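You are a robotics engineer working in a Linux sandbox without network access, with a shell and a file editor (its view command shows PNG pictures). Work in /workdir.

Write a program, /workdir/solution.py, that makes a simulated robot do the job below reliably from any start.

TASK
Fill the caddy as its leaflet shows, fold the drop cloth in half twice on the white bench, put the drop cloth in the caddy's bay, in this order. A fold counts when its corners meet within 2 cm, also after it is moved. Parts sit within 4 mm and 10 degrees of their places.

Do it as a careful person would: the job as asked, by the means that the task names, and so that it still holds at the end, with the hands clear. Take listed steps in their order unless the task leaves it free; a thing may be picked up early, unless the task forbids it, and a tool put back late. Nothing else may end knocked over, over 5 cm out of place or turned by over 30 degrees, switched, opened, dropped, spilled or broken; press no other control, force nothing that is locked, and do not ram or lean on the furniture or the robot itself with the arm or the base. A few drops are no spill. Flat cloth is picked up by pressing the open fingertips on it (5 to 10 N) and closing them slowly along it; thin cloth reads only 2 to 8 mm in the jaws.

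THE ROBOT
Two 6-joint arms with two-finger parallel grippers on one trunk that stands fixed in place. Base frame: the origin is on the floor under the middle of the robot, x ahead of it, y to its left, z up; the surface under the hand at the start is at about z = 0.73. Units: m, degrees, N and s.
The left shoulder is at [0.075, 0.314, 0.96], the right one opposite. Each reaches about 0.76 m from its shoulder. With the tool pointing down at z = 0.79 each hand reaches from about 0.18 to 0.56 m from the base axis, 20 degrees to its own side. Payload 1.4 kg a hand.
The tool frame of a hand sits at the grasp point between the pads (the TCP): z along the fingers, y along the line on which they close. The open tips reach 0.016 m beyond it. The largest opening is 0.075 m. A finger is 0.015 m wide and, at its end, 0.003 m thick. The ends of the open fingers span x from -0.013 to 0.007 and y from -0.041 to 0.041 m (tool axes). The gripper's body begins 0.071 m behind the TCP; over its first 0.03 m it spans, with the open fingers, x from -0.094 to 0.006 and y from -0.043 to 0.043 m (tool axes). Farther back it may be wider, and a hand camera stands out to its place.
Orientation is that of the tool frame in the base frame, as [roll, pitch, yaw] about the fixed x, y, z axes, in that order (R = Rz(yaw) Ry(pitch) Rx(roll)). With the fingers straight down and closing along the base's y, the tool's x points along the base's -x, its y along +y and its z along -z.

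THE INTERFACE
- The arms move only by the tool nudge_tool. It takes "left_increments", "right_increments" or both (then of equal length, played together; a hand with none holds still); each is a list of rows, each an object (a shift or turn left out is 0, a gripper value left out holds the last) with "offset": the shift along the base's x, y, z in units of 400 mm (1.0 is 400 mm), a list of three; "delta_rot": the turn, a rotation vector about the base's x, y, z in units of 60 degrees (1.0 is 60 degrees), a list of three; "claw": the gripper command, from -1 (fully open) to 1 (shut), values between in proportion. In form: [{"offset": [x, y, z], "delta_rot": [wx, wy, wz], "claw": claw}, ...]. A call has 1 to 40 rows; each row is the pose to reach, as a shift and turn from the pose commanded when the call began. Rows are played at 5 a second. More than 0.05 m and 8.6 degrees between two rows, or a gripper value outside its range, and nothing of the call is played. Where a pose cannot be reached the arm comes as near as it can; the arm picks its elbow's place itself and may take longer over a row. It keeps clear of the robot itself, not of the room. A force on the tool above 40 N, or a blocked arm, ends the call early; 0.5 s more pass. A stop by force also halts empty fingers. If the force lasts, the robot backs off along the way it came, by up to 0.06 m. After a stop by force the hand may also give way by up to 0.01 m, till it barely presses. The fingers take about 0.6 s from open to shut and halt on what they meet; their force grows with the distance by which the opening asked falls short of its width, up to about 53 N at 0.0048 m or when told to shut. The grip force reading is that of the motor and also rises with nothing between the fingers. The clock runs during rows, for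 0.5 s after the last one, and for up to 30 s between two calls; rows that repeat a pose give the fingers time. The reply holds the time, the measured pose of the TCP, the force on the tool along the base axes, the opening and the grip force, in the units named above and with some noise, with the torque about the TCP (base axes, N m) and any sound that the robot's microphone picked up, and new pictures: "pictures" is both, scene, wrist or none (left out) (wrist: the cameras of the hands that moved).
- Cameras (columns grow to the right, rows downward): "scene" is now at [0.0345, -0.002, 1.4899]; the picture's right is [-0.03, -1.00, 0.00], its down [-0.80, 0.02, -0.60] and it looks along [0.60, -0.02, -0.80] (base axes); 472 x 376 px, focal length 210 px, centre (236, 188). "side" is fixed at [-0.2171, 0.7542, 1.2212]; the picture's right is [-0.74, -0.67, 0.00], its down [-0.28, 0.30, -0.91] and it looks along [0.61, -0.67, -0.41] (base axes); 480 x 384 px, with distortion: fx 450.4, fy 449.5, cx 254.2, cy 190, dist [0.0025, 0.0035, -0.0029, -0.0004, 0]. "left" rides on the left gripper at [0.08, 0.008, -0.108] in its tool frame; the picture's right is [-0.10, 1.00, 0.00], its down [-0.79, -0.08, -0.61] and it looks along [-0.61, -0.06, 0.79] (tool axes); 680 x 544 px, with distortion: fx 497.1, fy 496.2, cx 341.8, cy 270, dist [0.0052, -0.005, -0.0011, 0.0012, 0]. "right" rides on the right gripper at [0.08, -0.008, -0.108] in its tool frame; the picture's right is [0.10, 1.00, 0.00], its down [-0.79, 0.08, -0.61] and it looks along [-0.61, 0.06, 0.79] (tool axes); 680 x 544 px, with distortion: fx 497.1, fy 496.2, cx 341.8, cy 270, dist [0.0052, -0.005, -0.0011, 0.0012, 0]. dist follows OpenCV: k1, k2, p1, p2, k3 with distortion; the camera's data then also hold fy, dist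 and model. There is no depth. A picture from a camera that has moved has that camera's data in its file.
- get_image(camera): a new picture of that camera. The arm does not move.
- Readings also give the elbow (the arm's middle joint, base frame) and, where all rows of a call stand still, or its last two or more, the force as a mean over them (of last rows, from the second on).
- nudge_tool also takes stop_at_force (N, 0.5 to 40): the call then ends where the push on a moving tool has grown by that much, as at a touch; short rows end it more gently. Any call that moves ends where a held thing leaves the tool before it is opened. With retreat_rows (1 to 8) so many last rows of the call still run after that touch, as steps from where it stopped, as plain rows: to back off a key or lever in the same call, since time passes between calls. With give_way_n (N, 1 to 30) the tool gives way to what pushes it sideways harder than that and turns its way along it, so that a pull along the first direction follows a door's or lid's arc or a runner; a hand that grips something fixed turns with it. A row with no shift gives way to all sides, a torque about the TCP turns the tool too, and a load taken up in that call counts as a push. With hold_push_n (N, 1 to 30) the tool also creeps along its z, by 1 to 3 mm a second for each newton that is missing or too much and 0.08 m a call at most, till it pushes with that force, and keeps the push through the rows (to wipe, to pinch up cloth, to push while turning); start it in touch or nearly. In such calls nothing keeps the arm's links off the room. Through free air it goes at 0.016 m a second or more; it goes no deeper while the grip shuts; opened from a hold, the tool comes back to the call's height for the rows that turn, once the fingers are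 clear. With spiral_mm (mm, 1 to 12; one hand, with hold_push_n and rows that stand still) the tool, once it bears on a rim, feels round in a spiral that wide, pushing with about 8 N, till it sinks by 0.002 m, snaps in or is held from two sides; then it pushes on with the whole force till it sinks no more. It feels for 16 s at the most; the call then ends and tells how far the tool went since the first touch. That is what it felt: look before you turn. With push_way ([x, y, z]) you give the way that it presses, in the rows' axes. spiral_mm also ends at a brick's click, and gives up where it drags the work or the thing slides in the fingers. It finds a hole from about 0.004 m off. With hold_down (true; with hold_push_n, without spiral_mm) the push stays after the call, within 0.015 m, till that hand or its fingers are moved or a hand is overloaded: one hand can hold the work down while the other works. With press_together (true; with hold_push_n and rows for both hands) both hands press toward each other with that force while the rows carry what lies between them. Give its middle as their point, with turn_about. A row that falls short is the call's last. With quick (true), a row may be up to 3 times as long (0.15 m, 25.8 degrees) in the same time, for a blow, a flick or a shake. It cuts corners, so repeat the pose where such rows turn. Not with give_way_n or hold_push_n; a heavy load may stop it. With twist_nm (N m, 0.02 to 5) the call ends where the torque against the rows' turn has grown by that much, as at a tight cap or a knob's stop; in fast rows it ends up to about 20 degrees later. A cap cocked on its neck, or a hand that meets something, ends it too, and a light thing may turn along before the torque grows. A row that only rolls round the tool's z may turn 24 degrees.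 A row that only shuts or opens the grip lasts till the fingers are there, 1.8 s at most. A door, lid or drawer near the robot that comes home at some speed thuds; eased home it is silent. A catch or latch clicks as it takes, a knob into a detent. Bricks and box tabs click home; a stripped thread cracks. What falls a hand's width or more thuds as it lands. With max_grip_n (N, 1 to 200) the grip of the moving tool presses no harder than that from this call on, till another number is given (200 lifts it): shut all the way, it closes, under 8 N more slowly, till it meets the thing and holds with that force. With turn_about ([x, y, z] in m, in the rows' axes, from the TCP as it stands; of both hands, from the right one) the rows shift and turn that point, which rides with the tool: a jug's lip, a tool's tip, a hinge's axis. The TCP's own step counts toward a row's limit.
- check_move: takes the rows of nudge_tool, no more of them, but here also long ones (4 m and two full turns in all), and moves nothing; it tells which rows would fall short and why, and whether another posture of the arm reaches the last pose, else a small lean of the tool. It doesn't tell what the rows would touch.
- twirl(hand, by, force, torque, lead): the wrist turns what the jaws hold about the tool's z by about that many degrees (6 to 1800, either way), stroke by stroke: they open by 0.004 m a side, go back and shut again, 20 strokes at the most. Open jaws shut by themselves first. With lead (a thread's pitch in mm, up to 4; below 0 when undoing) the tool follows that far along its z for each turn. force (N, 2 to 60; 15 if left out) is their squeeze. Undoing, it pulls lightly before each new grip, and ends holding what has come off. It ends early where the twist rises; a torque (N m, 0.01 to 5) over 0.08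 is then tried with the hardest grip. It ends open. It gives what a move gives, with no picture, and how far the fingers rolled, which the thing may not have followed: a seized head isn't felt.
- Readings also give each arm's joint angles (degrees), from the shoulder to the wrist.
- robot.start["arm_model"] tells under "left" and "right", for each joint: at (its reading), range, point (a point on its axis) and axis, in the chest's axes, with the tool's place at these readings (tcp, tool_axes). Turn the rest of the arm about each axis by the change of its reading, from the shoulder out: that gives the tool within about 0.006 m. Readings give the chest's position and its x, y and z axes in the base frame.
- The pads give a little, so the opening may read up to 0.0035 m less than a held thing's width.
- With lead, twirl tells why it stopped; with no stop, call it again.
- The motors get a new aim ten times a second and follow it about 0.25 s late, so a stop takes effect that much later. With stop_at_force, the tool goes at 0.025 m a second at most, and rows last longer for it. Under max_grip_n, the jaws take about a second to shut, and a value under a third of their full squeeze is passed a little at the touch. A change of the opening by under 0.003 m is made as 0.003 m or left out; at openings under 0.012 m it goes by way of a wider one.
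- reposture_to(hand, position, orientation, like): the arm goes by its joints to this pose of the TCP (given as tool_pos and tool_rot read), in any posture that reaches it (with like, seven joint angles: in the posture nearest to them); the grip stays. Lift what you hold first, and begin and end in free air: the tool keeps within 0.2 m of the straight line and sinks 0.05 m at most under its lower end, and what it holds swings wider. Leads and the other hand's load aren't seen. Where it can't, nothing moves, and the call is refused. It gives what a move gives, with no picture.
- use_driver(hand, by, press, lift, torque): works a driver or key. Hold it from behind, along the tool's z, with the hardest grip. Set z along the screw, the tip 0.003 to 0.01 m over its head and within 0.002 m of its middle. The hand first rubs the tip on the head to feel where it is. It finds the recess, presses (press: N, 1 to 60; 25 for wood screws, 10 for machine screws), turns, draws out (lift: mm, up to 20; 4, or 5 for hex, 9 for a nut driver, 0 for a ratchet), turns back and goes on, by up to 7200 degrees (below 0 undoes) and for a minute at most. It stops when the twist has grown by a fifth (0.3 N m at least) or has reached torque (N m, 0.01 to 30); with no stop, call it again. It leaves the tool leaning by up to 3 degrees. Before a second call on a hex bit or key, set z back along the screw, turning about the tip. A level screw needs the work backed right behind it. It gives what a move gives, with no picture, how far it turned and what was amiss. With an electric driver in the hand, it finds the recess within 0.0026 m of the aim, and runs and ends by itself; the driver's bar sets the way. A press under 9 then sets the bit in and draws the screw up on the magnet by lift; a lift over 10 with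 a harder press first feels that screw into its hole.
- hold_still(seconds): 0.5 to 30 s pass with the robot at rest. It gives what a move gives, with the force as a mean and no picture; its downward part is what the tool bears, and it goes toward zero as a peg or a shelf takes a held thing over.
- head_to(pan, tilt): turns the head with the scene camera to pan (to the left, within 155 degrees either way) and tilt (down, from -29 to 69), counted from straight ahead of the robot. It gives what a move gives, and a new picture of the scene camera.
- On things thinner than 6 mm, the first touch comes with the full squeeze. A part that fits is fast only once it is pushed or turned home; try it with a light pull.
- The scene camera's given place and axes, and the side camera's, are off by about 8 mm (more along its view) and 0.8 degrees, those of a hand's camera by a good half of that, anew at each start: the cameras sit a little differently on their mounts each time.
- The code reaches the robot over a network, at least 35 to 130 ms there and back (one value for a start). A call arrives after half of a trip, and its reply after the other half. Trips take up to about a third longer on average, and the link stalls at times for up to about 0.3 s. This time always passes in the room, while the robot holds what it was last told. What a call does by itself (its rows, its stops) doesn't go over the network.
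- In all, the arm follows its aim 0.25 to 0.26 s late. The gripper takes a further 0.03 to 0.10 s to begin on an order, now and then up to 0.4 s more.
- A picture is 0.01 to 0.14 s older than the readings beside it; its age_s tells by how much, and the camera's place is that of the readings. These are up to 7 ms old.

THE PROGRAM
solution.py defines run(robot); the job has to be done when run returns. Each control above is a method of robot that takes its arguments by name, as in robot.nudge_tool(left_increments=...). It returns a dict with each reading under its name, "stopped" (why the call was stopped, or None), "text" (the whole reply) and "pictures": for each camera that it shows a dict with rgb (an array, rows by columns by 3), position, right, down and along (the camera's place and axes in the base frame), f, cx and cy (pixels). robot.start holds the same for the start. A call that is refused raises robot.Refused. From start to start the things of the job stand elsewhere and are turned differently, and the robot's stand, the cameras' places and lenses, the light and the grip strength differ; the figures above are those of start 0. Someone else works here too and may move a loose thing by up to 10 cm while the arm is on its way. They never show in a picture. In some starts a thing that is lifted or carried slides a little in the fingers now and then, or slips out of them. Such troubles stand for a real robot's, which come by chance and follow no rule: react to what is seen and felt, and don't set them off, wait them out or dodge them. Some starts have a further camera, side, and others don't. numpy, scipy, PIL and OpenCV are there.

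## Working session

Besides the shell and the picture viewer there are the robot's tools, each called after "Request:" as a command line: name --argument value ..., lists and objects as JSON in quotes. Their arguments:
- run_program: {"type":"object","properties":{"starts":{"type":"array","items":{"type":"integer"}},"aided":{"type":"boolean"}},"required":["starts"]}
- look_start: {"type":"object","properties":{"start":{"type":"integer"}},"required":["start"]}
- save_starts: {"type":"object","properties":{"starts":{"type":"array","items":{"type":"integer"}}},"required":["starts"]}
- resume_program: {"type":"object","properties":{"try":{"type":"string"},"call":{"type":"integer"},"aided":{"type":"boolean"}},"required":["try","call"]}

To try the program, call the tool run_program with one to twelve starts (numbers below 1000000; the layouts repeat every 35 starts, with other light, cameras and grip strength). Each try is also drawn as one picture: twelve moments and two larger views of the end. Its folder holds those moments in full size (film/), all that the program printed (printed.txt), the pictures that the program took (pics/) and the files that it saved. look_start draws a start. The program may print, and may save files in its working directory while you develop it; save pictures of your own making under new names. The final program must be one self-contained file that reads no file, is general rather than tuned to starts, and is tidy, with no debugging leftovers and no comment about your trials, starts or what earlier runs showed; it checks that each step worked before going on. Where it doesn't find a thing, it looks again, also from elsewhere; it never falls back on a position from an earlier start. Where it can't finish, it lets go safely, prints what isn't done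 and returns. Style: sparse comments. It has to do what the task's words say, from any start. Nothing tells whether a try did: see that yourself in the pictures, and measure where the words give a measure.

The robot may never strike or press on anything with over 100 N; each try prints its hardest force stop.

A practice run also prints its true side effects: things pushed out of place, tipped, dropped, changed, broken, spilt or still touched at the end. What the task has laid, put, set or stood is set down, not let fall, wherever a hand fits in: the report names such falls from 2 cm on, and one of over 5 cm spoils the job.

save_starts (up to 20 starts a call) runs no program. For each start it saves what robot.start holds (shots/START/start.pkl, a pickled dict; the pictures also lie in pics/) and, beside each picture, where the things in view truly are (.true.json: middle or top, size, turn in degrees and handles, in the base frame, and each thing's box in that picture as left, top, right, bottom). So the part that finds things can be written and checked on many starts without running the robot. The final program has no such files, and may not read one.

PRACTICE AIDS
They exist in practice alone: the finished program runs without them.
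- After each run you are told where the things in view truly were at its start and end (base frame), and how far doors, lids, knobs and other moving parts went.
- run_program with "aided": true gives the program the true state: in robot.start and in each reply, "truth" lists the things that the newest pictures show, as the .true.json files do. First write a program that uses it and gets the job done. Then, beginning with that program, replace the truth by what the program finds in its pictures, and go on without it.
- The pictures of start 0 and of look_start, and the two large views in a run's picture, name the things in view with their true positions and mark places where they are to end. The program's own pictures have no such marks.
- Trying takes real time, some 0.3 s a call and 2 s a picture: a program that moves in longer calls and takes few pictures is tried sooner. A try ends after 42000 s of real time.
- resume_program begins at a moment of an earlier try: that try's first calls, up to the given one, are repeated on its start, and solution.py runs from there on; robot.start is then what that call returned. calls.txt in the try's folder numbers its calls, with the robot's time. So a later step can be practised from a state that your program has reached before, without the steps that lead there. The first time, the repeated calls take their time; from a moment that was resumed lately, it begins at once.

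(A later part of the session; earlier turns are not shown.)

Request:
run_program --starts '[1,2,3,5,7,8,10,12,13,15,16,19]' --aided true

```text
start 1: the program ran to its end; ended at 202 s after 128 calls; force stops 0; side effects: drop cloth is still touched; picture: runs/039_start1/film.png
truly, at the start (base frame, m): paint caddy middle [0.388, -0.405, 0.748], turned -81.0 degrees; red paint pot middle [0.282, 0.275, 0.764], turned -7.0 degrees; yellow paint pot middle [0.55, 0.272, 0.745], turned 87.0 degrees; green paint pot middle [0.23, 0.196, 0.764], turned 110.0 degrees; blue paint pot middle [0.359, 0.35, 0.752], turned -53.0 degrees; black paint pot middle [0.302, 0.342, 0.752], turned 129.0 degrees; stencil brush middle [0.475, 0.298, 0.791], turned -90.0 degrees; stencil brush middle [0.475, 0.246, 0.791], turned -90.0 degrees; stencil brush middle [0.475, 0.194, 0.791], turned -90.0 degrees; drop cloth middle [0.395, -0.02, 0.731], its own corners [[0.195, 0.127, 0.731], [0.197, -0.168, 0.731], [0.593, -0.166, 0.731], [0.593, 0.125, 0.731]], 99% lying open; white bench top [0.495, -0.27, 0.73], turned -90.0 degrees; caddy's bay top [0.442, -0.397, 0.736], turned -81.0 degrees; brown project board middle [0.37, 0.245, 0.745], turned -90.0 degrees; paint caddy leaflet middle [0.714, -0.039, 0.863], turned -90.0 degrees
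truly, at the end (base frame, m): paint caddy middle [0.388, -0.405, 0.748], turned -81.0 degrees; red paint pot middle [0.282, 0.275, 0.764], turned -7.0 degrees; yellow paint pot middle [0.55, 0.272, 0.745], turned 87.0 degrees; green paint pot middle [0.23, 0.196, 0.764], turned 110.0 degrees; blue paint pot middle [0.359, 0.35, 0.752], turned -53.0 degrees; black paint pot middle [0.302, 0.342, 0.752], turned 129.0 degrees; stencil brush middle [0.475, 0.298, 0.791], turned -90.0 degrees; stencil brush middle [0.475, 0.246, 0.791], turned -90.0 degrees; stencil brush middle [0.475, 0.194, 0.791], turned -90.0 degrees; drop cloth middle [0.399, -0.123, 0.84], its own corners [[0.38, -0.063, 0.799], [0.36, -0.086, 0.804], [0.356, -0.093, 0.782], [0.384, -0.094, 0.78]], 15% lying open; white bench top [0.495, -0.27, 0.73], turned -90.0 degrees; caddy's bay top [0.442, -0.397, 0.736], turned -81.0 degrees; paint caddy leaflet middle [0.714, -0.039, 0.863], turned -90.0 degrees; brown project board middle [0.37, 0.245, 0.745], turned -90.0 degrees
ERR

start 2: the program ran to its end; ended at 157 s after 104 calls; force stops 0; side effects: drop cloth is still touched; picture: runs/039_start2/film.png
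truly, at the start (base frame, m): paint caddy middle [0.532, -0.352, 0.748], turned -73.0 degrees; red paint pot middle [0.638, 0.333, 0.745], turned 95.0 degrees; yellow paint pot middle [0.51, 0.31, 0.764], turned 71.0 degrees; green paint pot middle [0.354, 0.388, 0.745], turned 7.0 degrees; blue paint pot middle [0.295, 0.261, 0.752], turned -104.0 degrees; white paint pot middle [0.542, 0.205, 0.752], turned -159.0 degrees; black paint pot middle [0.552, 0.422, 0.752], turned 22.0 degrees; stencil brush middle [0.557, 0.351, 0.791], turned -84.0 degrees; stencil brush middle [0.563, 0.3, 0.791], turned -84.0 degrees; stencil brush middle [0.568, 0.248, 0.791], turned -84.0 degrees; drop cloth middle [0.445, 0.03, 0.731], its own corners [[0.245, 0.177, 0.731], [0.247, -0.118, 0.731], [0.643, -0.116, 0.731], [0.643, 0.175, 0.731]], 99% lying open; white bench top [0.545, -0.22, 0.73], turned -90.0 degrees; caddy's bay top [0.585, -0.336, 0.736], turned -73.0 degrees; brown project board middle [0.459, 0.288, 0.745], turned -84.0 degrees
truly, at the end (base frame, m): paint caddy middle [0.532, -0.352, 0.748], turned -73.0 degrees; red paint pot middle [0.638, 0.333, 0.745], turned 95.0 degrees; yellow paint pot middle [0.51, 0.31, 0.764], turned 71.0 degrees; green paint pot middle [0.354, 0.388, 0.745], turned 7.0 degrees; blue paint pot middle [0.295, 0.261, 0.752], turned -104.0 degrees; white paint pot middle [0.542, 0.205, 0.752], turned -159.0 degrees; black paint pot middle [0.552, 0.422, 0.752], turned 22.0 degrees; stencil brush middle [0.557, 0.351, 0.791], turned -84.0 degrees; stencil brush middle [0.563, 0.3, 0.791], turned -84.0 degrees; stencil brush middle [0.568, 0.248, 0.791], turned -84.0 degrees; drop cloth middle [0.443, -0.089, 0.842], its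 own corners [[0.448, -0.059, 0.781], [0.417, -0.071, 0.787], [0.421, -0.074, 0.784], [0.452, -0.061, 0.781]], 12% lying open; white bench top [0.545, -0.22, 0.73], turned -90.0 degrees; caddy's bay top [0.585, -0.336, 0.736], turned -73.0 degrees; paint caddy leaflet middle [0.76, 0.082, 0.863], turned -90.0 degrees; brown project board middle [0.459, 0.288, 0.745], turned -84.0 degrees
ERR

start 3: the program ran to its end; ended at 306 s after 175 calls; force stops 0; side effects: none; picture: runs/039_start3/film.png
truly, at the start (base frame, m): paint caddy middle [0.483, -0.323, 0.748], turned 82.0 degrees; red paint pot middle [0.518, 0.361, 0.752], turned 51.0 degrees; yellow paint pot middle [0.646, 0.196, 0.752], turned -145.0 degrees; green paint pot middle [0.62, 0.272, 0.752], turned 55.0 degrees; blue paint pot middle [0.488, 0.179, 0.764], turned -91.0 degrees; white paint pot middle [0.393, 0.356, 0.745], turned 176.0 degrees; black paint pot middle [0.305, 0.362, 0.752], turned -56.0 degrees; stencil brush middle [0.543, 0.273, 0.791], turned -94.0 degrees; stencil brush middle [0.539, 0.221, 0.791], turned -94.0 degrees; stencil brush middle [0.535, 0.169, 0.791], turned -94.0 degrees; drop cloth middle [0.495, -0.02, 0.731], its own corners [[0.295, 0.127, 0.731], [0.297, -0.168, 0.731], [0.693, -0.166, 0.731], [0.693, 0.125, 0.731]], 99% lying open; white bench top [0.595, -0.27, 0.73], turned -90.0 degrees; caddy's bay top [0.428, -0.316, 0.736], turned 82.0 degrees; brown project board middle [0.434, 0.229, 0.745], turned -94.0 degrees
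truly, at the end (base frame, m): paint caddy middle [0.483, -0.323, 0.748], turned 82.0 degrees; red paint pot middle [0.518, 0.361, 0.752], turned 51.0 degrees; yellow paint pot middle [0.646, 0.196, 0.752], turned -145.0 degrees; green paint pot middle [0.62, 0.272, 0.752], turned 55.0 degrees; blue paint pot middle [0.488, 0.179, 0.764], turned -91.0 degrees; white paint pot middle [0.393, 0.356, 0.745], turned 176.0 degrees; black paint pot middle [0.305, 0.362, 0.752], turned -56.0 degrees; stencil brush middle [0.543, 0.273, 0.791], turned -94.0 degrees; stencil brush middle [0.539, 0.221, 0.791], turned -94.0 degrees; stencil brush middle [0.535, 0.169, 0.791], turned -94.0 degrees; drop cloth middle [0.425, -0.312, 0.745], its own corners [[0.33, -0.376, 0.737], [0.331, -0.373, 0.743], [0.337, -0.382, 0.742], [0.338, -0.379, 0.738]], 23% lying open; white bench top [0.595, -0.27, 0.73], turned -90.0 degrees; caddy's bay top [0.428, -0.316, 0.736], turned 82.0 degrees

start 5: the program ran to its end; ended at 268 s after 152 calls; force stops 0; side effects: none; picture: runs/039_start5/film.png
truly, at the start (base frame, m): paint caddy middle [0.509, -0.343, 0.748], turned 167.0 degrees; red paint pot middle [0.387, 0.524, 0.752], turned 116.0 degrees; yellow paint pot middle [0.31, 0.499, 0.752], turned -164.0 degrees; green paint pot middle [0.612, 0.471, 0.745], turned -72.0 degrees; blue paint pot middle [0.448, 0.435, 0.764], turned 38.0 degrees; white paint pot middle [0.331, 0.28, 0.753], turned -127.0 degrees; black paint pot middle [0.325, 0.405, 0.764], turned 84.0 degrees; stencil brush middle [0.535, 0.432, 0.791], turned -87.0 degrees; stencil brush middle [0.538, 0.38, 0.791], turned -87.0 degrees; stencil brush middle [0.541, 0.328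, 0.791], turned -87.0 degrees; drop cloth middle [0.445, 0.13, 0.731], its own corners [[0.245, 0.277, 0.731], [0.247, -0.018, 0.731], [0.643, -0.016, 0.731], [0.643, 0.275, 0.731]], 99% lying open; white bench top [0.545, -0.12, 0.73], turned -90.0 degrees; brown project board middle [0.433, 0.375, 0.745], turned -87.0 degrees
truly, at the end (base frame, m): paint caddy middle [0.509, -0.343, 0.748], turned 167.0 degrees; red paint pot middle [0.387, 0.524, 0.752], turned 116.0 degrees; yellow paint pot middle [0.31, 0.499, 0.752], turned -164.0 degrees; green paint pot middle [0.612, 0.471, 0.745], turned -72.0 degrees; blue paint pot middle [0.448, 0.435, 0.764], turned 38.0 degrees; white paint pot middle [0.406, 0.28, 0.752], turned -66.0 degrees; black paint pot middle [0.325, 0.405, 0.764], turned 84.0 degrees; stencil brush middle [0.535, 0.432, 0.791], turned -87.0 degrees; stencil brush middle [0.538, 0.38, 0.791], turned -87.0 degrees; stencil brush middle [0.541, 0.328, 0.791], turned -87.0 degrees; drop cloth middle [0.504, -0.393, 0.746], its own corners [[0.456, -0.292, 0.737], [0.453, -0.294, 0.744], [0.448, -0.297, 0.744], [0.45, -0.298, 0.738]], 21% lying open; white bench top [0.545, -0.12, 0.73], turned -90.0 degrees; caddy's bay top [0.497, -0.396, 0.736], turned 167.0 degrees

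start 7: the program ran to its end; ended at 157 s after 96 calls; force stops 0; side effects: drop cloth is still touched; picture: runs/039_start7/film.png
truly, at the start (base frame, m): paint caddy middle [0.419, -0.316, 0.748], turned -94.0 degrees; red paint pot middle [0.333, 0.286, 0.764], turned 71.0 degrees; yellow paint pot middle [0.566, 0.276, 0.752], turned 147.0 degrees; green paint pot middle [0.38, 0.372, 0.752], turned 52.0 degrees; blue paint pot middle [0.483, 0.399, 0.752], turned -45.0 degrees; white paint pot middle [0.235, 0.415, 0.752], turned -143.0 degrees; black paint pot middle [0.268, 0.224, 0.764], turned -127.0 degrees; stencil brush middle [0.469, 0.334, 0.791], turned -85.0 degrees; stencil brush middle [0.474, 0.283, 0.791], turned -85.0 degrees; stencil brush middle [0.479, 0.231, 0.791], turned -85.0 degrees; drop cloth middle [0.431, 0.046, 0.732], its own corners [[0.24, 0.199, 0.75], [0.226, -0.092, 0.731], [0.623, -0.109, 0.731], [0.635, 0.181, 0.731]], 100% lying open; white bench top [0.545, -0.22, 0.73], turned -90.0 degrees; caddy's bay top [0.474, -0.319, 0.736], turned -94.0 degrees; brown project board middle [0.369, 0.273, 0.745], turned -85.0 degrees
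truly, at the end (base frame, m): paint caddy middle [0.419, -0.316, 0.748], turned -94.0 degrees; red paint pot middle [0.333, 0.286, 0.764], turned 71.0 degrees; yellow paint pot middle [0.566, 0.276, 0.752], turned 147.0 degrees; green paint pot middle [0.38, 0.372, 0.752], turned 52.0 degrees; blue paint pot middle [0.483, 0.399, 0.752], turned -45.0 degrees; white paint pot middle [0.235, 0.415, 0.752], turned -143.0 degrees; black paint pot middle [0.268, 0.224, 0.764], turned -127.0 degrees; stencil brush middle [0.469, 0.334, 0.791], turned -85.0 degrees; stencil brush middle [0.474, 0.283, 0.791], turned -85.0 degrees; stencil brush middle [0.479, 0.231, 0.791], turned -85.0 degrees; drop cloth middle [0.411, -0.048, 0.838], its own corners [[0.39, 0.016, 0.787], [0.373, -0.026, 0.786], [0.38, -0.039, 0.779], [0.404, -0.003, 0.795]], 14% lying open; white bench top [0.545, -0.22, 0.73], turned -90.0 degrees; caddy's bay top [0.474, -0.319, 0.736], turned -94.0 degrees; brown project board middle [0.369, 0.273, 0.745], turned -85.0 degrees; paint caddy leaflet middle [0.763, 0.074, 0.863], turned -93.0 degrees
ERR

start 8: the program ran to its end; ended at 279 s after 149 calls; force stops 0; side effects: none; picture: runs/039_start8/film.png
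truly, at the start (base frame, m): paint caddy middle [0.437, -0.273, 0.748], turned -94.0 degrees; red paint pot middle [0.31, 0.425, 0.752], turned -180.0 degrees; yellow paint pot middle [0.407, 0.43, 0.752], turned 80.0 degrees; green paint pot middle [0.593, 0.278, 0.745], turned -83.0 degrees; blue paint pot middle [0.293, 0.256, 0.764], turned 173.0 degrees; white paint pot middle [0.55, 0.4, 0.752], turned -136.0 degrees; black paint pot middle [0.21, 0.289, 0.752], turned -1.0 degrees; stencil brush middle [0.515, 0.341, 0.791], turned -84.0 degrees; stencil brush middle [0.521, 0.29, 0.791], turned -84.0 degrees; stencil brush middle [0.526, 0.238, 0.791], turned -84.0 degrees; drop cloth middle [0.445, 0.049, 0.731], its own corners [[0.236, 0.182, 0.731], [0.257, -0.112, 0.731], [0.653, -0.083, 0.731], [0.632, 0.206, 0.731]], 100% lying open; caddy's bay top [0.492, -0.277, 0.736], turned -94.0 degrees; brown project board middle [0.416, 0.279, 0.745], turned -84.0 degrees
truly, at the end (base frame, m): paint caddy middle [0.437, -0.273, 0.748], turned -94.0 degrees; red paint pot middle [0.31, 0.425, 0.752], turned -180.0 degrees; yellow paint pot middle [0.407, 0.43, 0.752], turned 80.0 degrees; green paint pot middle [0.593, 0.278, 0.745], turned -83.0 degrees; blue paint pot middle [0.293, 0.256, 0.764], turned 173.0 degrees; white paint pot middle [0.55, 0.4, 0.752], turned -136.0 degrees; black paint pot middle [0.21, 0.289, 0.752], turned -1.0 degrees; stencil brush middle [0.515, 0.341, 0.791], turned -84.0 degrees; stencil brush middle [0.521, 0.29, 0.791], turned -84.0 degrees; stencil brush middle [0.526, 0.238, 0.791], turned -84.0 degrees; drop cloth middle [0.487, -0.264, 0.743], its own corners [[0.401, -0.339, 0.737], [0.403, -0.337, 0.743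], [0.406, -0.347, 0.741], [0.409, -0.343, 0.738]], 24% lying open; white bench top [0.545, -0.22, 0.73], turned -90.0 degrees; caddy's bay top [0.492, -0.277, 0.736], turned -94.0 degrees

start 10: the program ran to its end; ended at 186 s after 112 calls; force stops 0; side effects: drop cloth is still touched; picture: runs/039_start10/film.png
truly, at the start (base frame, m): paint caddy middle [0.422, -0.251, 0.748], turned -87.0 degrees; red paint pot middle [0.428, 0.433, 0.752], turned -69.0 degrees; yellow paint pot middle [0.332, 0.404, 0.752], turned 116.0 degrees; green paint pot middle [0.455, 0.204, 0.764], turned -52.0 degrees; blue paint pot middle [0.587, 0.3, 0.752], turned 168.0 degrees; white paint pot middle [0.597, 0.213, 0.745], turned 92.0 degrees; black paint pot middle [0.214, 0.221, 0.745], turned -87.0 degrees; stencil brush middle [0.509, 0.325, 0.791], turned -90.0 degrees; stencil brush middle [0.509, 0.273, 0.791], turned -90.0 degrees; stencil brush middle [0.51, 0.221, 0.791], turned -90.0 degrees; drop cloth middle [0.456, 0.039, 0.731], its own corners [[0.262, 0.194, 0.732], [0.252, -0.101, 0.731], [0.648, -0.114, 0.731], [0.661, 0.171, 0.734]], 100% lying open; caddy's bay top [0.477, -0.248, 0.736], turned -87.0 degrees; brown project board middle [0.404, 0.273, 0.745], turned -90.0 degrees
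truly, at the end (base frame, m): paint caddy middle [0.422, -0.251, 0.748], turned -87.0 degrees; red paint pot middle [0.428, 0.433, 0.752], turned -69.0 degrees; yellow paint pot middle [0.332, 0.404, 0.752], turned 116.0 degrees; green paint pot middle [0.455, 0.204, 0.764], turned -52.0 degrees; blue paint pot middle [0.587, 0.3, 0.752], turned 168.0 degrees; white paint pot middle [0.597, 0.213, 0.745], turned 92.0 degrees; black paint pot middle [0.214, 0.221, 0.745], turned -87.0 degrees; stencil brush middle [0.509, 0.325, 0.791], turned -90.0 degrees; stencil brush middle [0.509, 0.273, 0.791], turned -90.0 degrees; stencil brush middle [0.51, 0.221, 0.791], turned -90.0 degrees; drop cloth middle [0.475, -0.063, 0.802], its own corners [[0.359, -0.072, 0.754], [0.357, -0.084, 0.755], [0.433, -0.125, 0.733], [0.512, 0.04, 0.731]], 18% lying open; white bench top [0.545, -0.22, 0.73], turned -90.0 degrees; caddy's bay top [0.477, -0.248, 0.736], turned -87.0 degrees; paint caddy leaflet middle [0.72, -0.038, 0.863], turned -77.0 degrees; brown project board middle [0.404, 0.273, 0.745], turned -90.0 degrees
ERR

start 12: the program ran to its end; ended at 207 s after 148 calls; force stops 0; side effects: drop cloth is still touched; picture: runs/039_start12/film.png
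truly, at the start (base frame, m): paint caddy middle [0.463, -0.342, 0.748], turned -95.0 degrees; red paint pot middle [0.3, 0.4, 0.752], turned 131.0 degrees; yellow paint pot middle [0.246, 0.281, 0.764], turned 99.0 degrees; green paint pot middle [0.268, 0.222, 0.764], turned -112.0 degrees; blue paint pot middle [0.575, 0.367, 0.752], turned 54.0 degrees; white paint pot middle [0.485, 0.413, 0.752], turned -81.0 degrees; black paint pot middle [0.553, 0.236, 0.752], turned -104.0 degrees; stencil brush middle [0.487, 0.341, 0.791], turned -87.0 degrees; stencil brush middle [0.49, 0.289, 0.791], turned -87.0 degrees; stencil brush middle [0.493, 0.237, 0.791], turned -87.0 degrees; drop cloth middle [0.445, 0.03, 0.731], its own corners [[0.245, 0.177, 0.731], [0.247, -0.118, 0.731], [0.643, -0.116, 0.731], [0.643, 0.175, 0.731]], 99% lying open; white bench top [0.545, -0.22, 0.73], turned -90.0 degrees; caddy's bay top [0.518, -0.347, 0.736], turned -95.0 degrees; brown project board middle [0.385, 0.283, 0.745], turned -87.0 degrees
truly, at the end (base frame, m): paint caddy middle [0.463, -0.342, 0.748], turned -95.0 degrees; red paint pot middle [0.3, 0.4, 0.752], turned 131.0 degrees; yellow paint pot middle [0.246, 0.281, 0.764], turned 99.0 degrees; green paint pot middle [0.268, 0.222, 0.764], turned -112.0 degrees; blue paint pot middle [0.575, 0.367, 0.752], turned 54.0 degrees; white paint pot middle [0.485, 0.413, 0.752], turned -81.0 degrees; black paint pot middle [0.553, 0.236, 0.752], turned -104.0 degrees; stencil brush middle [0.487, 0.341, 0.791], turned -87.0 degrees; stencil brush middle [0.49, 0.289, 0.791], turned -87.0 degrees; stencil brush middle [0.493, 0.237, 0.791], turned -87.0 degrees; drop cloth middle [0.451, -0.042, 0.841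], its own corners [[0.429, 0.02, 0.788], [0.45, -0.018, 0.789], [0.446, -0.03, 0.783], [0.45, -0.015, 0.791]], 14% lying open; white bench top [0.545, -0.22, 0.73], turned -90.0 degrees; caddy's bay top [0.518, -0.347, 0.736], turned -95.0 degrees; brown project board middle [0.385, 0.283, 0.745], turned -87.0 degrees; paint caddy leaflet middle [0.771, 0.034, 0.863], turned -90.0 degrees
ERR

start 13: the program ran to its end; ended at 269 s after 148 calls; force stops 0; side effects: none; picture: runs/039_start13/film.png
truly, at the start (base frame, m): paint caddy middle [0.467, -0.285, 0.748], turned -172.0 degrees; red paint pot middle [0.314, 0.478, 0.752], turned 119.0 degrees; yellow paint pot middle [0.387, 0.371, 0.764], turned -169.0 degrees; green paint pot middle [0.574, 0.453, 0.752], turned -55.0 degrees; blue paint pot middle [0.566, 0.374, 0.752], turned -176.0 degrees; white paint pot middle [0.475, 0.53, 0.752], turned -91.0 degrees; black paint pot middle [0.427, 0.317, 0.764], turned -116.0 degrees; stencil brush middle [0.486, 0.424, 0.791], turned -94.0 degrees; stencil brush middle [0.483, 0.372, 0.791], turned -94.0 degrees; stencil brush middle [0.479, 0.32, 0.791], turned -94.0 degrees; drop cloth middle [0.445, 0.13, 0.731], its own corners [[0.245, 0.277, 0.731], [0.247, -0.018, 0.731], [0.643, -0.016, 0.731], [0.643, 0.275, 0.731]], 99% lying open; white bench top [0.545, -0.12, 0.73], turned -90.0 degrees; caddy's bay top [0.474, -0.34, 0.736], turned -172.0 degrees; brown project board middle [0.378, 0.38, 0.745], turned -94.0 degrees
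truly, at the end (base frame, m): paint caddy middle [0.467, -0.285, 0.748], turned -172.0 degrees; red paint pot middle [0.314, 0.478, 0.752], turned 119.0 degrees; yellow paint pot middle [0.387, 0.371, 0.764], turned -169.0 degrees; green paint pot middle [0.574, 0.453, 0.752], turned -55.0 degrees; blue paint pot middle [0.566, 0.374, 0.752], turned -176.0 degrees; white paint pot middle [0.475, 0.53, 0.752], turned -91.0 degrees; black paint pot middle [0.427, 0.317, 0.764], turned -116.0 degrees; stencil brush middle [0.486, 0.424, 0.791], turned -94.0 degrees; stencil brush middle [0.483, 0.372, 0.791], turned -94.0 degrees; stencil brush middle [0.479, 0.32, 0.791], turned -94.0 degrees; drop cloth middle [0.484, -0.341, 0.746], its own corners [[0.401, -0.275, 0.737], [0.401, -0.266, 0.743], [0.394, -0.27, 0.739], [0.395, -0.272, 0.738]], 22% lying open; white bench top [0.545, -0.12, 0.73], turned -90.0 degrees; caddy's bay top [0.474, -0.34, 0.736], turned -172.0 degrees; brown project board middle [0.378, 0.38, 0.745], turned -94.0 degrees

start 15: the program ran to its end; ended at 262 s after 140 calls; force stops 0; side effects: none; picture: runs/039_start15/film.png
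truly, at the start (base frame, m): paint caddy middle [0.398, -0.405, 0.748], turned 14.0 degrees; red paint pot middle [0.582, 0.341, 0.745], turned 93.0 degrees; yellow paint pot middle [0.458, 0.252, 0.764], turned 102.0 degrees; green paint pot middle [0.354, 0.42, 0.752], turned -46.0 degrees; blue paint pot middle [0.591, 0.286, 0.752], turned 74.0 degrees; white paint pot middle [0.467, 0.431, 0.752], turned -70.0 degrees; black paint pot middle [0.412, 0.223, 0.764], turned -72.0 degrees; stencil brush middle [0.497, 0.347, 0.791], turned -85.0 degrees; stencil brush middle [0.502, 0.295, 0.791], turned -85.0 degrees; stencil brush middle [0.506, 0.243, 0.791], turned -85.0 degrees; drop cloth middle [0.445, 0.03, 0.731], its own corners [[0.245, 0.177, 0.731], [0.247, -0.118, 0.731], [0.643, -0.116, 0.731], [0.643, 0.175, 0.731]], 99% lying open; white bench top [0.545, -0.22, 0.73], turned -90.0 degrees; caddy's bay top [0.385, -0.351, 0.736], turned 14.0 degrees; brown project board middle [0.397, 0.286, 0.745], turned -85.0 degrees
truly, at the end (base frame, m): paint caddy middle [0.398, -0.405, 0.748], turned 14.0 degrees; red paint pot middle [0.582, 0.341, 0.745], turned 93.0 degrees; yellow paint pot middle [0.458, 0.252, 0.764], turned 102.0 degrees; green paint pot middle [0.354, 0.42, 0.752], turned -46.0 degrees; blue paint pot middle [0.591, 0.286, 0.752], turned 74.0 degrees; white paint pot middle [0.467, 0.431, 0.752], turned -70.0 degrees; black paint pot middle [0.412, 0.223, 0.764], turned -72.0 degrees; stencil brush middle [0.497, 0.347, 0.791], turned -85.0 degrees; stencil brush middle [0.502, 0.295, 0.791], turned -85.0 degrees; stencil brush middle [0.506, 0.243, 0.791], turned -85.0 degrees; drop cloth middle [0.392, -0.343, 0.747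], its own corners [[0.305, -0.292, 0.753], [0.3, -0.282, 0.759], [0.297, -0.285, 0.759], [0.3, -0.286, 0.757]], 22% lying open; white bench top [0.545, -0.22, 0.73], turned -90.0 degrees; caddy's bay top [0.385, -0.351, 0.736], turned 14.0 degrees

start 16: the program ran to its end; ended at 256 s after 151 calls; force stops 0; side effects: drop cloth is still touched; picture: runs/039_start16/film.png
truly, at the start (base frame, m): paint caddy middle [0.483, -0.393, 0.748], turned 79.0 degrees; red paint pot middle [0.581, 0.352, 0.752], turned 19.0 degrees; yellow paint pot middle [0.272, 0.334, 0.752], turned 32.0 degrees; green paint pot middle [0.412, 0.368, 0.752], turned 144.0 degrees; blue paint pot middle [0.596, 0.193, 0.752], turned -18.0 degrees; white paint pot middle [0.401, 0.254, 0.764], turned 37.0 degrees; black paint pot middle [0.237, 0.202, 0.764], turned -17.0 degrees; stencil brush middle [0.474, 0.279, 0.791], turned -95.0 degrees; stencil brush middle [0.47, 0.227, 0.791], turned -95.0 degrees; stencil brush middle [0.466, 0.176, 0.791], turned -95.0 degrees; drop cloth middle [0.445, -0.02, 0.731], its own corners [[0.245, 0.127, 0.731], [0.247, -0.168, 0.731], [0.643, -0.166, 0.731], [0.643, 0.125, 0.731]], 99% lying open; white bench top [0.545, -0.27, 0.73], turned -90.0 degrees; caddy's bay top [0.429, -0.383, 0.736], turned 79.0 degrees; brown project board middle [0.365, 0.236, 0.745], turned -95.0 degrees
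truly, at the end (base frame, m): paint caddy middle [0.483, -0.393, 0.748], turned 79.0 degrees; red paint pot middle [0.581, 0.352, 0.752], turned 19.0 degrees; yellow paint pot middle [0.272, 0.334, 0.752], turned 32.0 degrees; green paint pot middle [0.412, 0.368, 0.752], turned 144.0 degrees; blue paint pot middle [0.596, 0.193, 0.752], turned -18.0 degrees; white paint pot middle [0.401, 0.254, 0.764], turned 37.0 degrees; black paint pot middle [0.237, 0.202, 0.764], turned -17.0 degrees; stencil brush middle [0.474, 0.279, 0.791], turned -95.0 degrees; stencil brush middle [0.47, 0.227, 0.791], turned -95.0 degrees; stencil brush middle [0.466, 0.176, 0.791], turned -95.0 degrees; drop cloth middle [0.415, -0.001, 0.752], its own corners [[0.307, -0.033, 0.742], [0.304, -0.05, 0.756], [0.309, -0.062, 0.731], [0.307, -0.034, 0.75]], 19% lying open; white bench top [0.545, -0.27, 0.73], turned -90.0 degrees; brown project board middle [0.365, 0.236, 0.745], turned -95.0 degrees; paint caddy leaflet middle [0.765, 0.046, 0.863], turned -85.0 degrees; tile collage leaflet middle [0.614, 0.03, 0.508], turned -90.0 degrees
ERR

start 19: the program ran to its end; ended at 242 s after 128 calls; force stops 0; side effects: none; picture: runs/039_start19/film.png
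truly, at the start (base frame, m): paint caddy middle [0.52, -0.419, 0.748], turned 162.0 degrees; red paint pot middle [0.223, 0.27, 0.752], turned 121.0 degrees; yellow paint pot middle [0.344, 0.401, 0.752], turned 54.0 degrees; green paint pot middle [0.578, 0.287, 0.752], turned -173.0 degrees; blue paint pot middle [0.567, 0.359, 0.752], turned 11.0 degrees; white paint pot middle [0.211, 0.216, 0.752], turned 163.0 degrees; black paint pot middle [0.228, 0.353, 0.745], turned -90.0 degrees; stencil brush middle [0.5, 0.352, 0.791], turned -90.0 degrees; stencil brush middle [0.5, 0.3, 0.791], turned -90.0 degrees; stencil brush middle [0.5, 0.248, 0.791], turned -90.0 degrees; drop cloth middle [0.46, 0.03, 0.731], its own corners [[0.257, 0.173, 0.731], [0.265, -0.122, 0.731], [0.661, -0.112, 0.731], [0.655, 0.178, 0.731]], 100% lying open; white bench top [0.545, -0.22, 0.73], turned -90.0 degrees; caddy's bay top [0.503, -0.471, 0.736], turned 162.0 degrees; brown project board middle [0.395, 0.3, 0.745], turned -90.0 degrees
truly, at the end (base frame, m): paint caddy middle [0.52, -0.419, 0.748], turned 162.0 degrees; red paint pot middle [0.223, 0.27, 0.752], turned 121.0 degrees; yellow paint pot middle [0.344, 0.401, 0.752], turned 54.0 degrees; green paint pot middle [0.578, 0.287, 0.752], turned -173.0 degrees; blue paint pot middle [0.567, 0.359, 0.752], turned 11.0 degrees; white paint pot middle [0.211, 0.216, 0.752], turned 163.0 degrees; black paint pot middle [0.228, 0.353, 0.745], turned -90.0 degrees; stencil brush middle [0.5, 0.352, 0.791], turned -90.0 degrees; stencil brush middle [0.5, 0.3, 0.791], turned -90.0 degrees; stencil brush middle [0.5, 0.248, 0.791], turned -90.0 degrees; drop cloth middle [0.519, -0.462, 0.745], its own corners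 [[0.471, -0.361, 0.737], [0.473, -0.359, 0.743], [0.467, -0.36, 0.742], [0.465, -0.363, 0.739]], 24% lying open; white bench top [0.545, -0.22, 0.73], turned -90.0 degrees; caddy's bay top [0.503, -0.471, 0.736], turned 162.0 degrees
```

```bash
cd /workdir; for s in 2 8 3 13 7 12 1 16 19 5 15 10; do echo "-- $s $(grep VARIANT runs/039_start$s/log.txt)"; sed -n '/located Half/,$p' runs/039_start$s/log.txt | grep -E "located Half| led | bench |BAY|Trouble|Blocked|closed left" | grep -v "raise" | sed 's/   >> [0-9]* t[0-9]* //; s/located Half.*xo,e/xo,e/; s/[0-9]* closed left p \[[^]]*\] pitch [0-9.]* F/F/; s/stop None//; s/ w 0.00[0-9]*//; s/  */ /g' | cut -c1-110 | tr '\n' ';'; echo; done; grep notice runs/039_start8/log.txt
```

```text
-- 2 VARIANT A
xo,e [6.8,0.1];F [-4. 1.9 14.4] g 57.2 ;led w [3.9,43.1] moved [[-10,-18],[-10,18],[-10,18],[-11,-16]];led w [3.6,2.8] moved [[8,1],[11,-2],[10,-1],[9,0]];<run_path>.Blocked: the hands were stopped with the cloth;
-- 8 VARIANT A
xo,e [6.2,-1.9];F [ 0.6 -0.6 11.8] g 36.7 ;led w [5.1,43.2] moved [[-10,-17],[-11,19],[-12,20],[-9,-16]];led w [5.1,2.1] moved [[11,0],[13,-3],[10,-2],[8,0]];bench w [36.1,23.9] 14 [[0,6,-3],[-6,1,3],[-2,-6,1],[7,-2,-2]] z 1;BAY 11 [[69,-83,7],[67,-81,13],[77,-77,11],[73,-75,8]];
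-- 3 VARIANT A
xo,e [12.5,-0.0];F [ 1.2 0.2 12.7] g 37.4 ;led w [3.1,43.2] moved [[-11,-21],[-7,18],[-11,18],[-13,-17]];led w [3.1,1.8] moved [[13,2],[9,-1],[8,-1],[11,0]];bench w [35.6,23.7] 14 [[-1,8,-3],[-5,0,2],[-1,-5,2],[7,-3,-3]] z 1;BAY 11 [[-73,89,7],[-70,89,13],[-78,81,12],[-75,81,8]];
-- 13 VARIANT A
xo,e [2.5,-0.9];F [-0.9 0.8 11.6] g 50.2 ;led w [3.7,42.5] moved [[-9,-16],[-10,21],[-9,19],[-9,-16]];led w [3.7,2.2] moved [[11,0],[12,-2],[12,-2],[10,0]];bench w [36.0,24.0] 15 [[2,10,-1],[-5,0,4],[0,-6,0],[3,-4,-1]] z 1;BAY 11 [[64,-74,7],[63,-83,13],[70,-80,9],[70,-78,8]];
-- 7 VARIANT B
xo,e [5.1,-0.9];F [-1.3 0.5 14.4] g 57.7 ;led w [3.5,43.2] moved [[-7,-17],[-8,20],[-8,18],[-10,-17]];led w [3.5,2.2] moved [[10,1],[10,-2],[9,-1],[10,1]];<run_path>.Blocked: the hands were stopped with the cloth;
-- 12 VARIANT B
xo,e [6.1,0.0];F [ 0.1 -0.5 12.3] g 33.9 ;led w [3.2,43.2] moved [[-6,-16],[-9,24],[-10,20],[-7,-16]];led w [3.2,2.0] moved [[11,2],[11,-2],[10,-2],[10,2]];<run_path>.Blocked: the hands were stopped with the cloth;
-- 1 VARIANT B
xo,e [3.3,-0.5];F [-0.3 1.7 11.6] g 54.9 ;led w [3.2,43.2] moved [[-10,-19],[-11,19],[-10,18],[-10,-17]];led w [3.2,2.2] moved [[9,1],[13,-2],[11,-2],[8,1]];<run_path>.Blocked: the hands were stopped with the cloth;
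-- 16 VARIANT B
xo,e [4.7,-2.9];F [ 1.3 -0.6 11.6] g 54.9 ;led w [2.2,43.1] moved [[-9,-19],[-9,17],[-3,6],[-3,-4]];F [ 1.4 -0.3 13.3] g 33.5 ;led w [2.2,43.1] moved [[1,2],[-2,5],[-4,7],[-8,-16]];F [-0.1 0.6 13.6] g 40.4 ;led w [4.1,43.1] moved [[-4,-9],[-3,8],[1,-2],[-5,-15]];led w [4.1,2.1] moved [[8,3],[11,-3],[14,-2],[5,2]];bench w [35.8,23.9] 40 [[1,10,-1],[-13,6,1],[12,-26,0],[-1,10,1]] z 1;<run_path>.Trouble: the fingers do not get all corners of the cloth;
-- 19 VARIANT C
xo,e [4.3,-0.4];led w [24.3,43.2] moved [[-6,-12],[-6,10],[-5,10],[-6,-11]];led w [24.3,26.5] moved [[4,0],[4,0],[1,2],[4,0]];F [-1.1 0.7 12.8] g 10.7 ;led w [4.3,3.5] moved [[3,-5],[0,6],[0,6],[2,-6]];bench w [35.6,24.3] 15 [[1,10,-3],[-4,-1,2],[0,-4,1],[3,-5,-2]] z 1;BAY 10 [[63,-97,7],[62,-99,13],[68,-96,12],[69,-93,9]];
-- 5 VARIANT C
xo,e [5.7,0.2];led w [25.4,42.6] moved [[-4,-9],[-5,10],[-5,10],[-3,-8]];led w [25.4,25.7] moved [[6,0],[4,0],[3,0],[4,0]];F [-0.6 -0.3 12.9] g 20.2 ;led w [4.0,3.0] moved [[2,-8],[0,6],[0,6],[1,-8]];bench w [36.3,24.1] 10 [[-1,5,-3],[-5,-1,3],[1,-4,1],[4,0,-2]] z 1;BAY 12 [[64,-93,7],[66,-90,14],[71,-86,14],[68,-86,8]];
-- 15 VARIANT C
xo,e [5.9,-1.1];led w [25.1,43.3] moved [[-4,-8],[-4,10],[-4,9],[-4,-7]];led w [25.1,26.2] moved [[6,0],[4,-1],[4,0],[5,0]];F [-3.2 0.8 12. ] g 34.7 ;led w [4.6,2.3] moved [[1,-8],[1,8],[2,7],[1,-8]];bench w [36.5,23.9] 13 [[1,7,-3],[-5,-2,3],[-1,-3,1],[6,-3,-2]] z 1;BAY 13 [[-62,77,23],[-64,88,29],[-68,85,29],[-65,84,27]];
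-- 10 VARIANT C
xo,e [5.5,-2.4];led w [24.7,43.3] moved [[-6,-11],[-4,9],[-3,7],[-4,-6]];led w [24.7,25.1] moved [[3,0],[7,1],[5,0],[2,0]];F [-0.7 0.2 12.4] g 49.7 ;led w [2.3,1.9] moved [[3,-8],[2,6],[7,-3],[9,3]];led w [41.4,1.9] moved [[4,5],[6,-7],[6,-6],[-1,-2]];F [-1.1 0.5 14.3] g 7.5 ;led w [4.2,1.9] moved [[-6,-9],[-4,7],[-4,3],[-3,-4]];<run_path>.Blocked: the hands were stopped with the cloth;
   notice black [0.2055 0.2832 0.7594] [-0. -0.  1.] 0.36 0.40
   notice black [0.2054 0.2842 0.7593] [-0.   -0.01  1.  ] 0.53 0.38
```

```bash
cd /workdir; ls; wc -l src/*.py; ls runs | tail -15
```

```text
__pycache__
dev
exp
log.txt
mk.sh
pics
runs
shots
solution.py
src
src_ctx19
src_ctx21
src_ctx22
src_ctx23
src_ctx24
src_ctx26
src_ctx28
start0
states
tile.py
v
   120 src/a_base.py
   250 src/b_arm.py
   193 src/c_view.py
   299 src/d_marks.py
   171 src/e_world.py
   174 src/f_hands.py
   295 src/g_parts.py
   145 src/h_grasp.py
   348 src/i_fill.py
   141 src/p_cloth.py
   266 src/q_fold.py
    51 src/r_job.py
  2453 total
038_start5
038_start6
038_start8
039_start1
039_start10
039_start12
039_start13
039_start15
039_start16
039_start19
039_start2
039_start3
039_start5
039_start7
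039_start8
```

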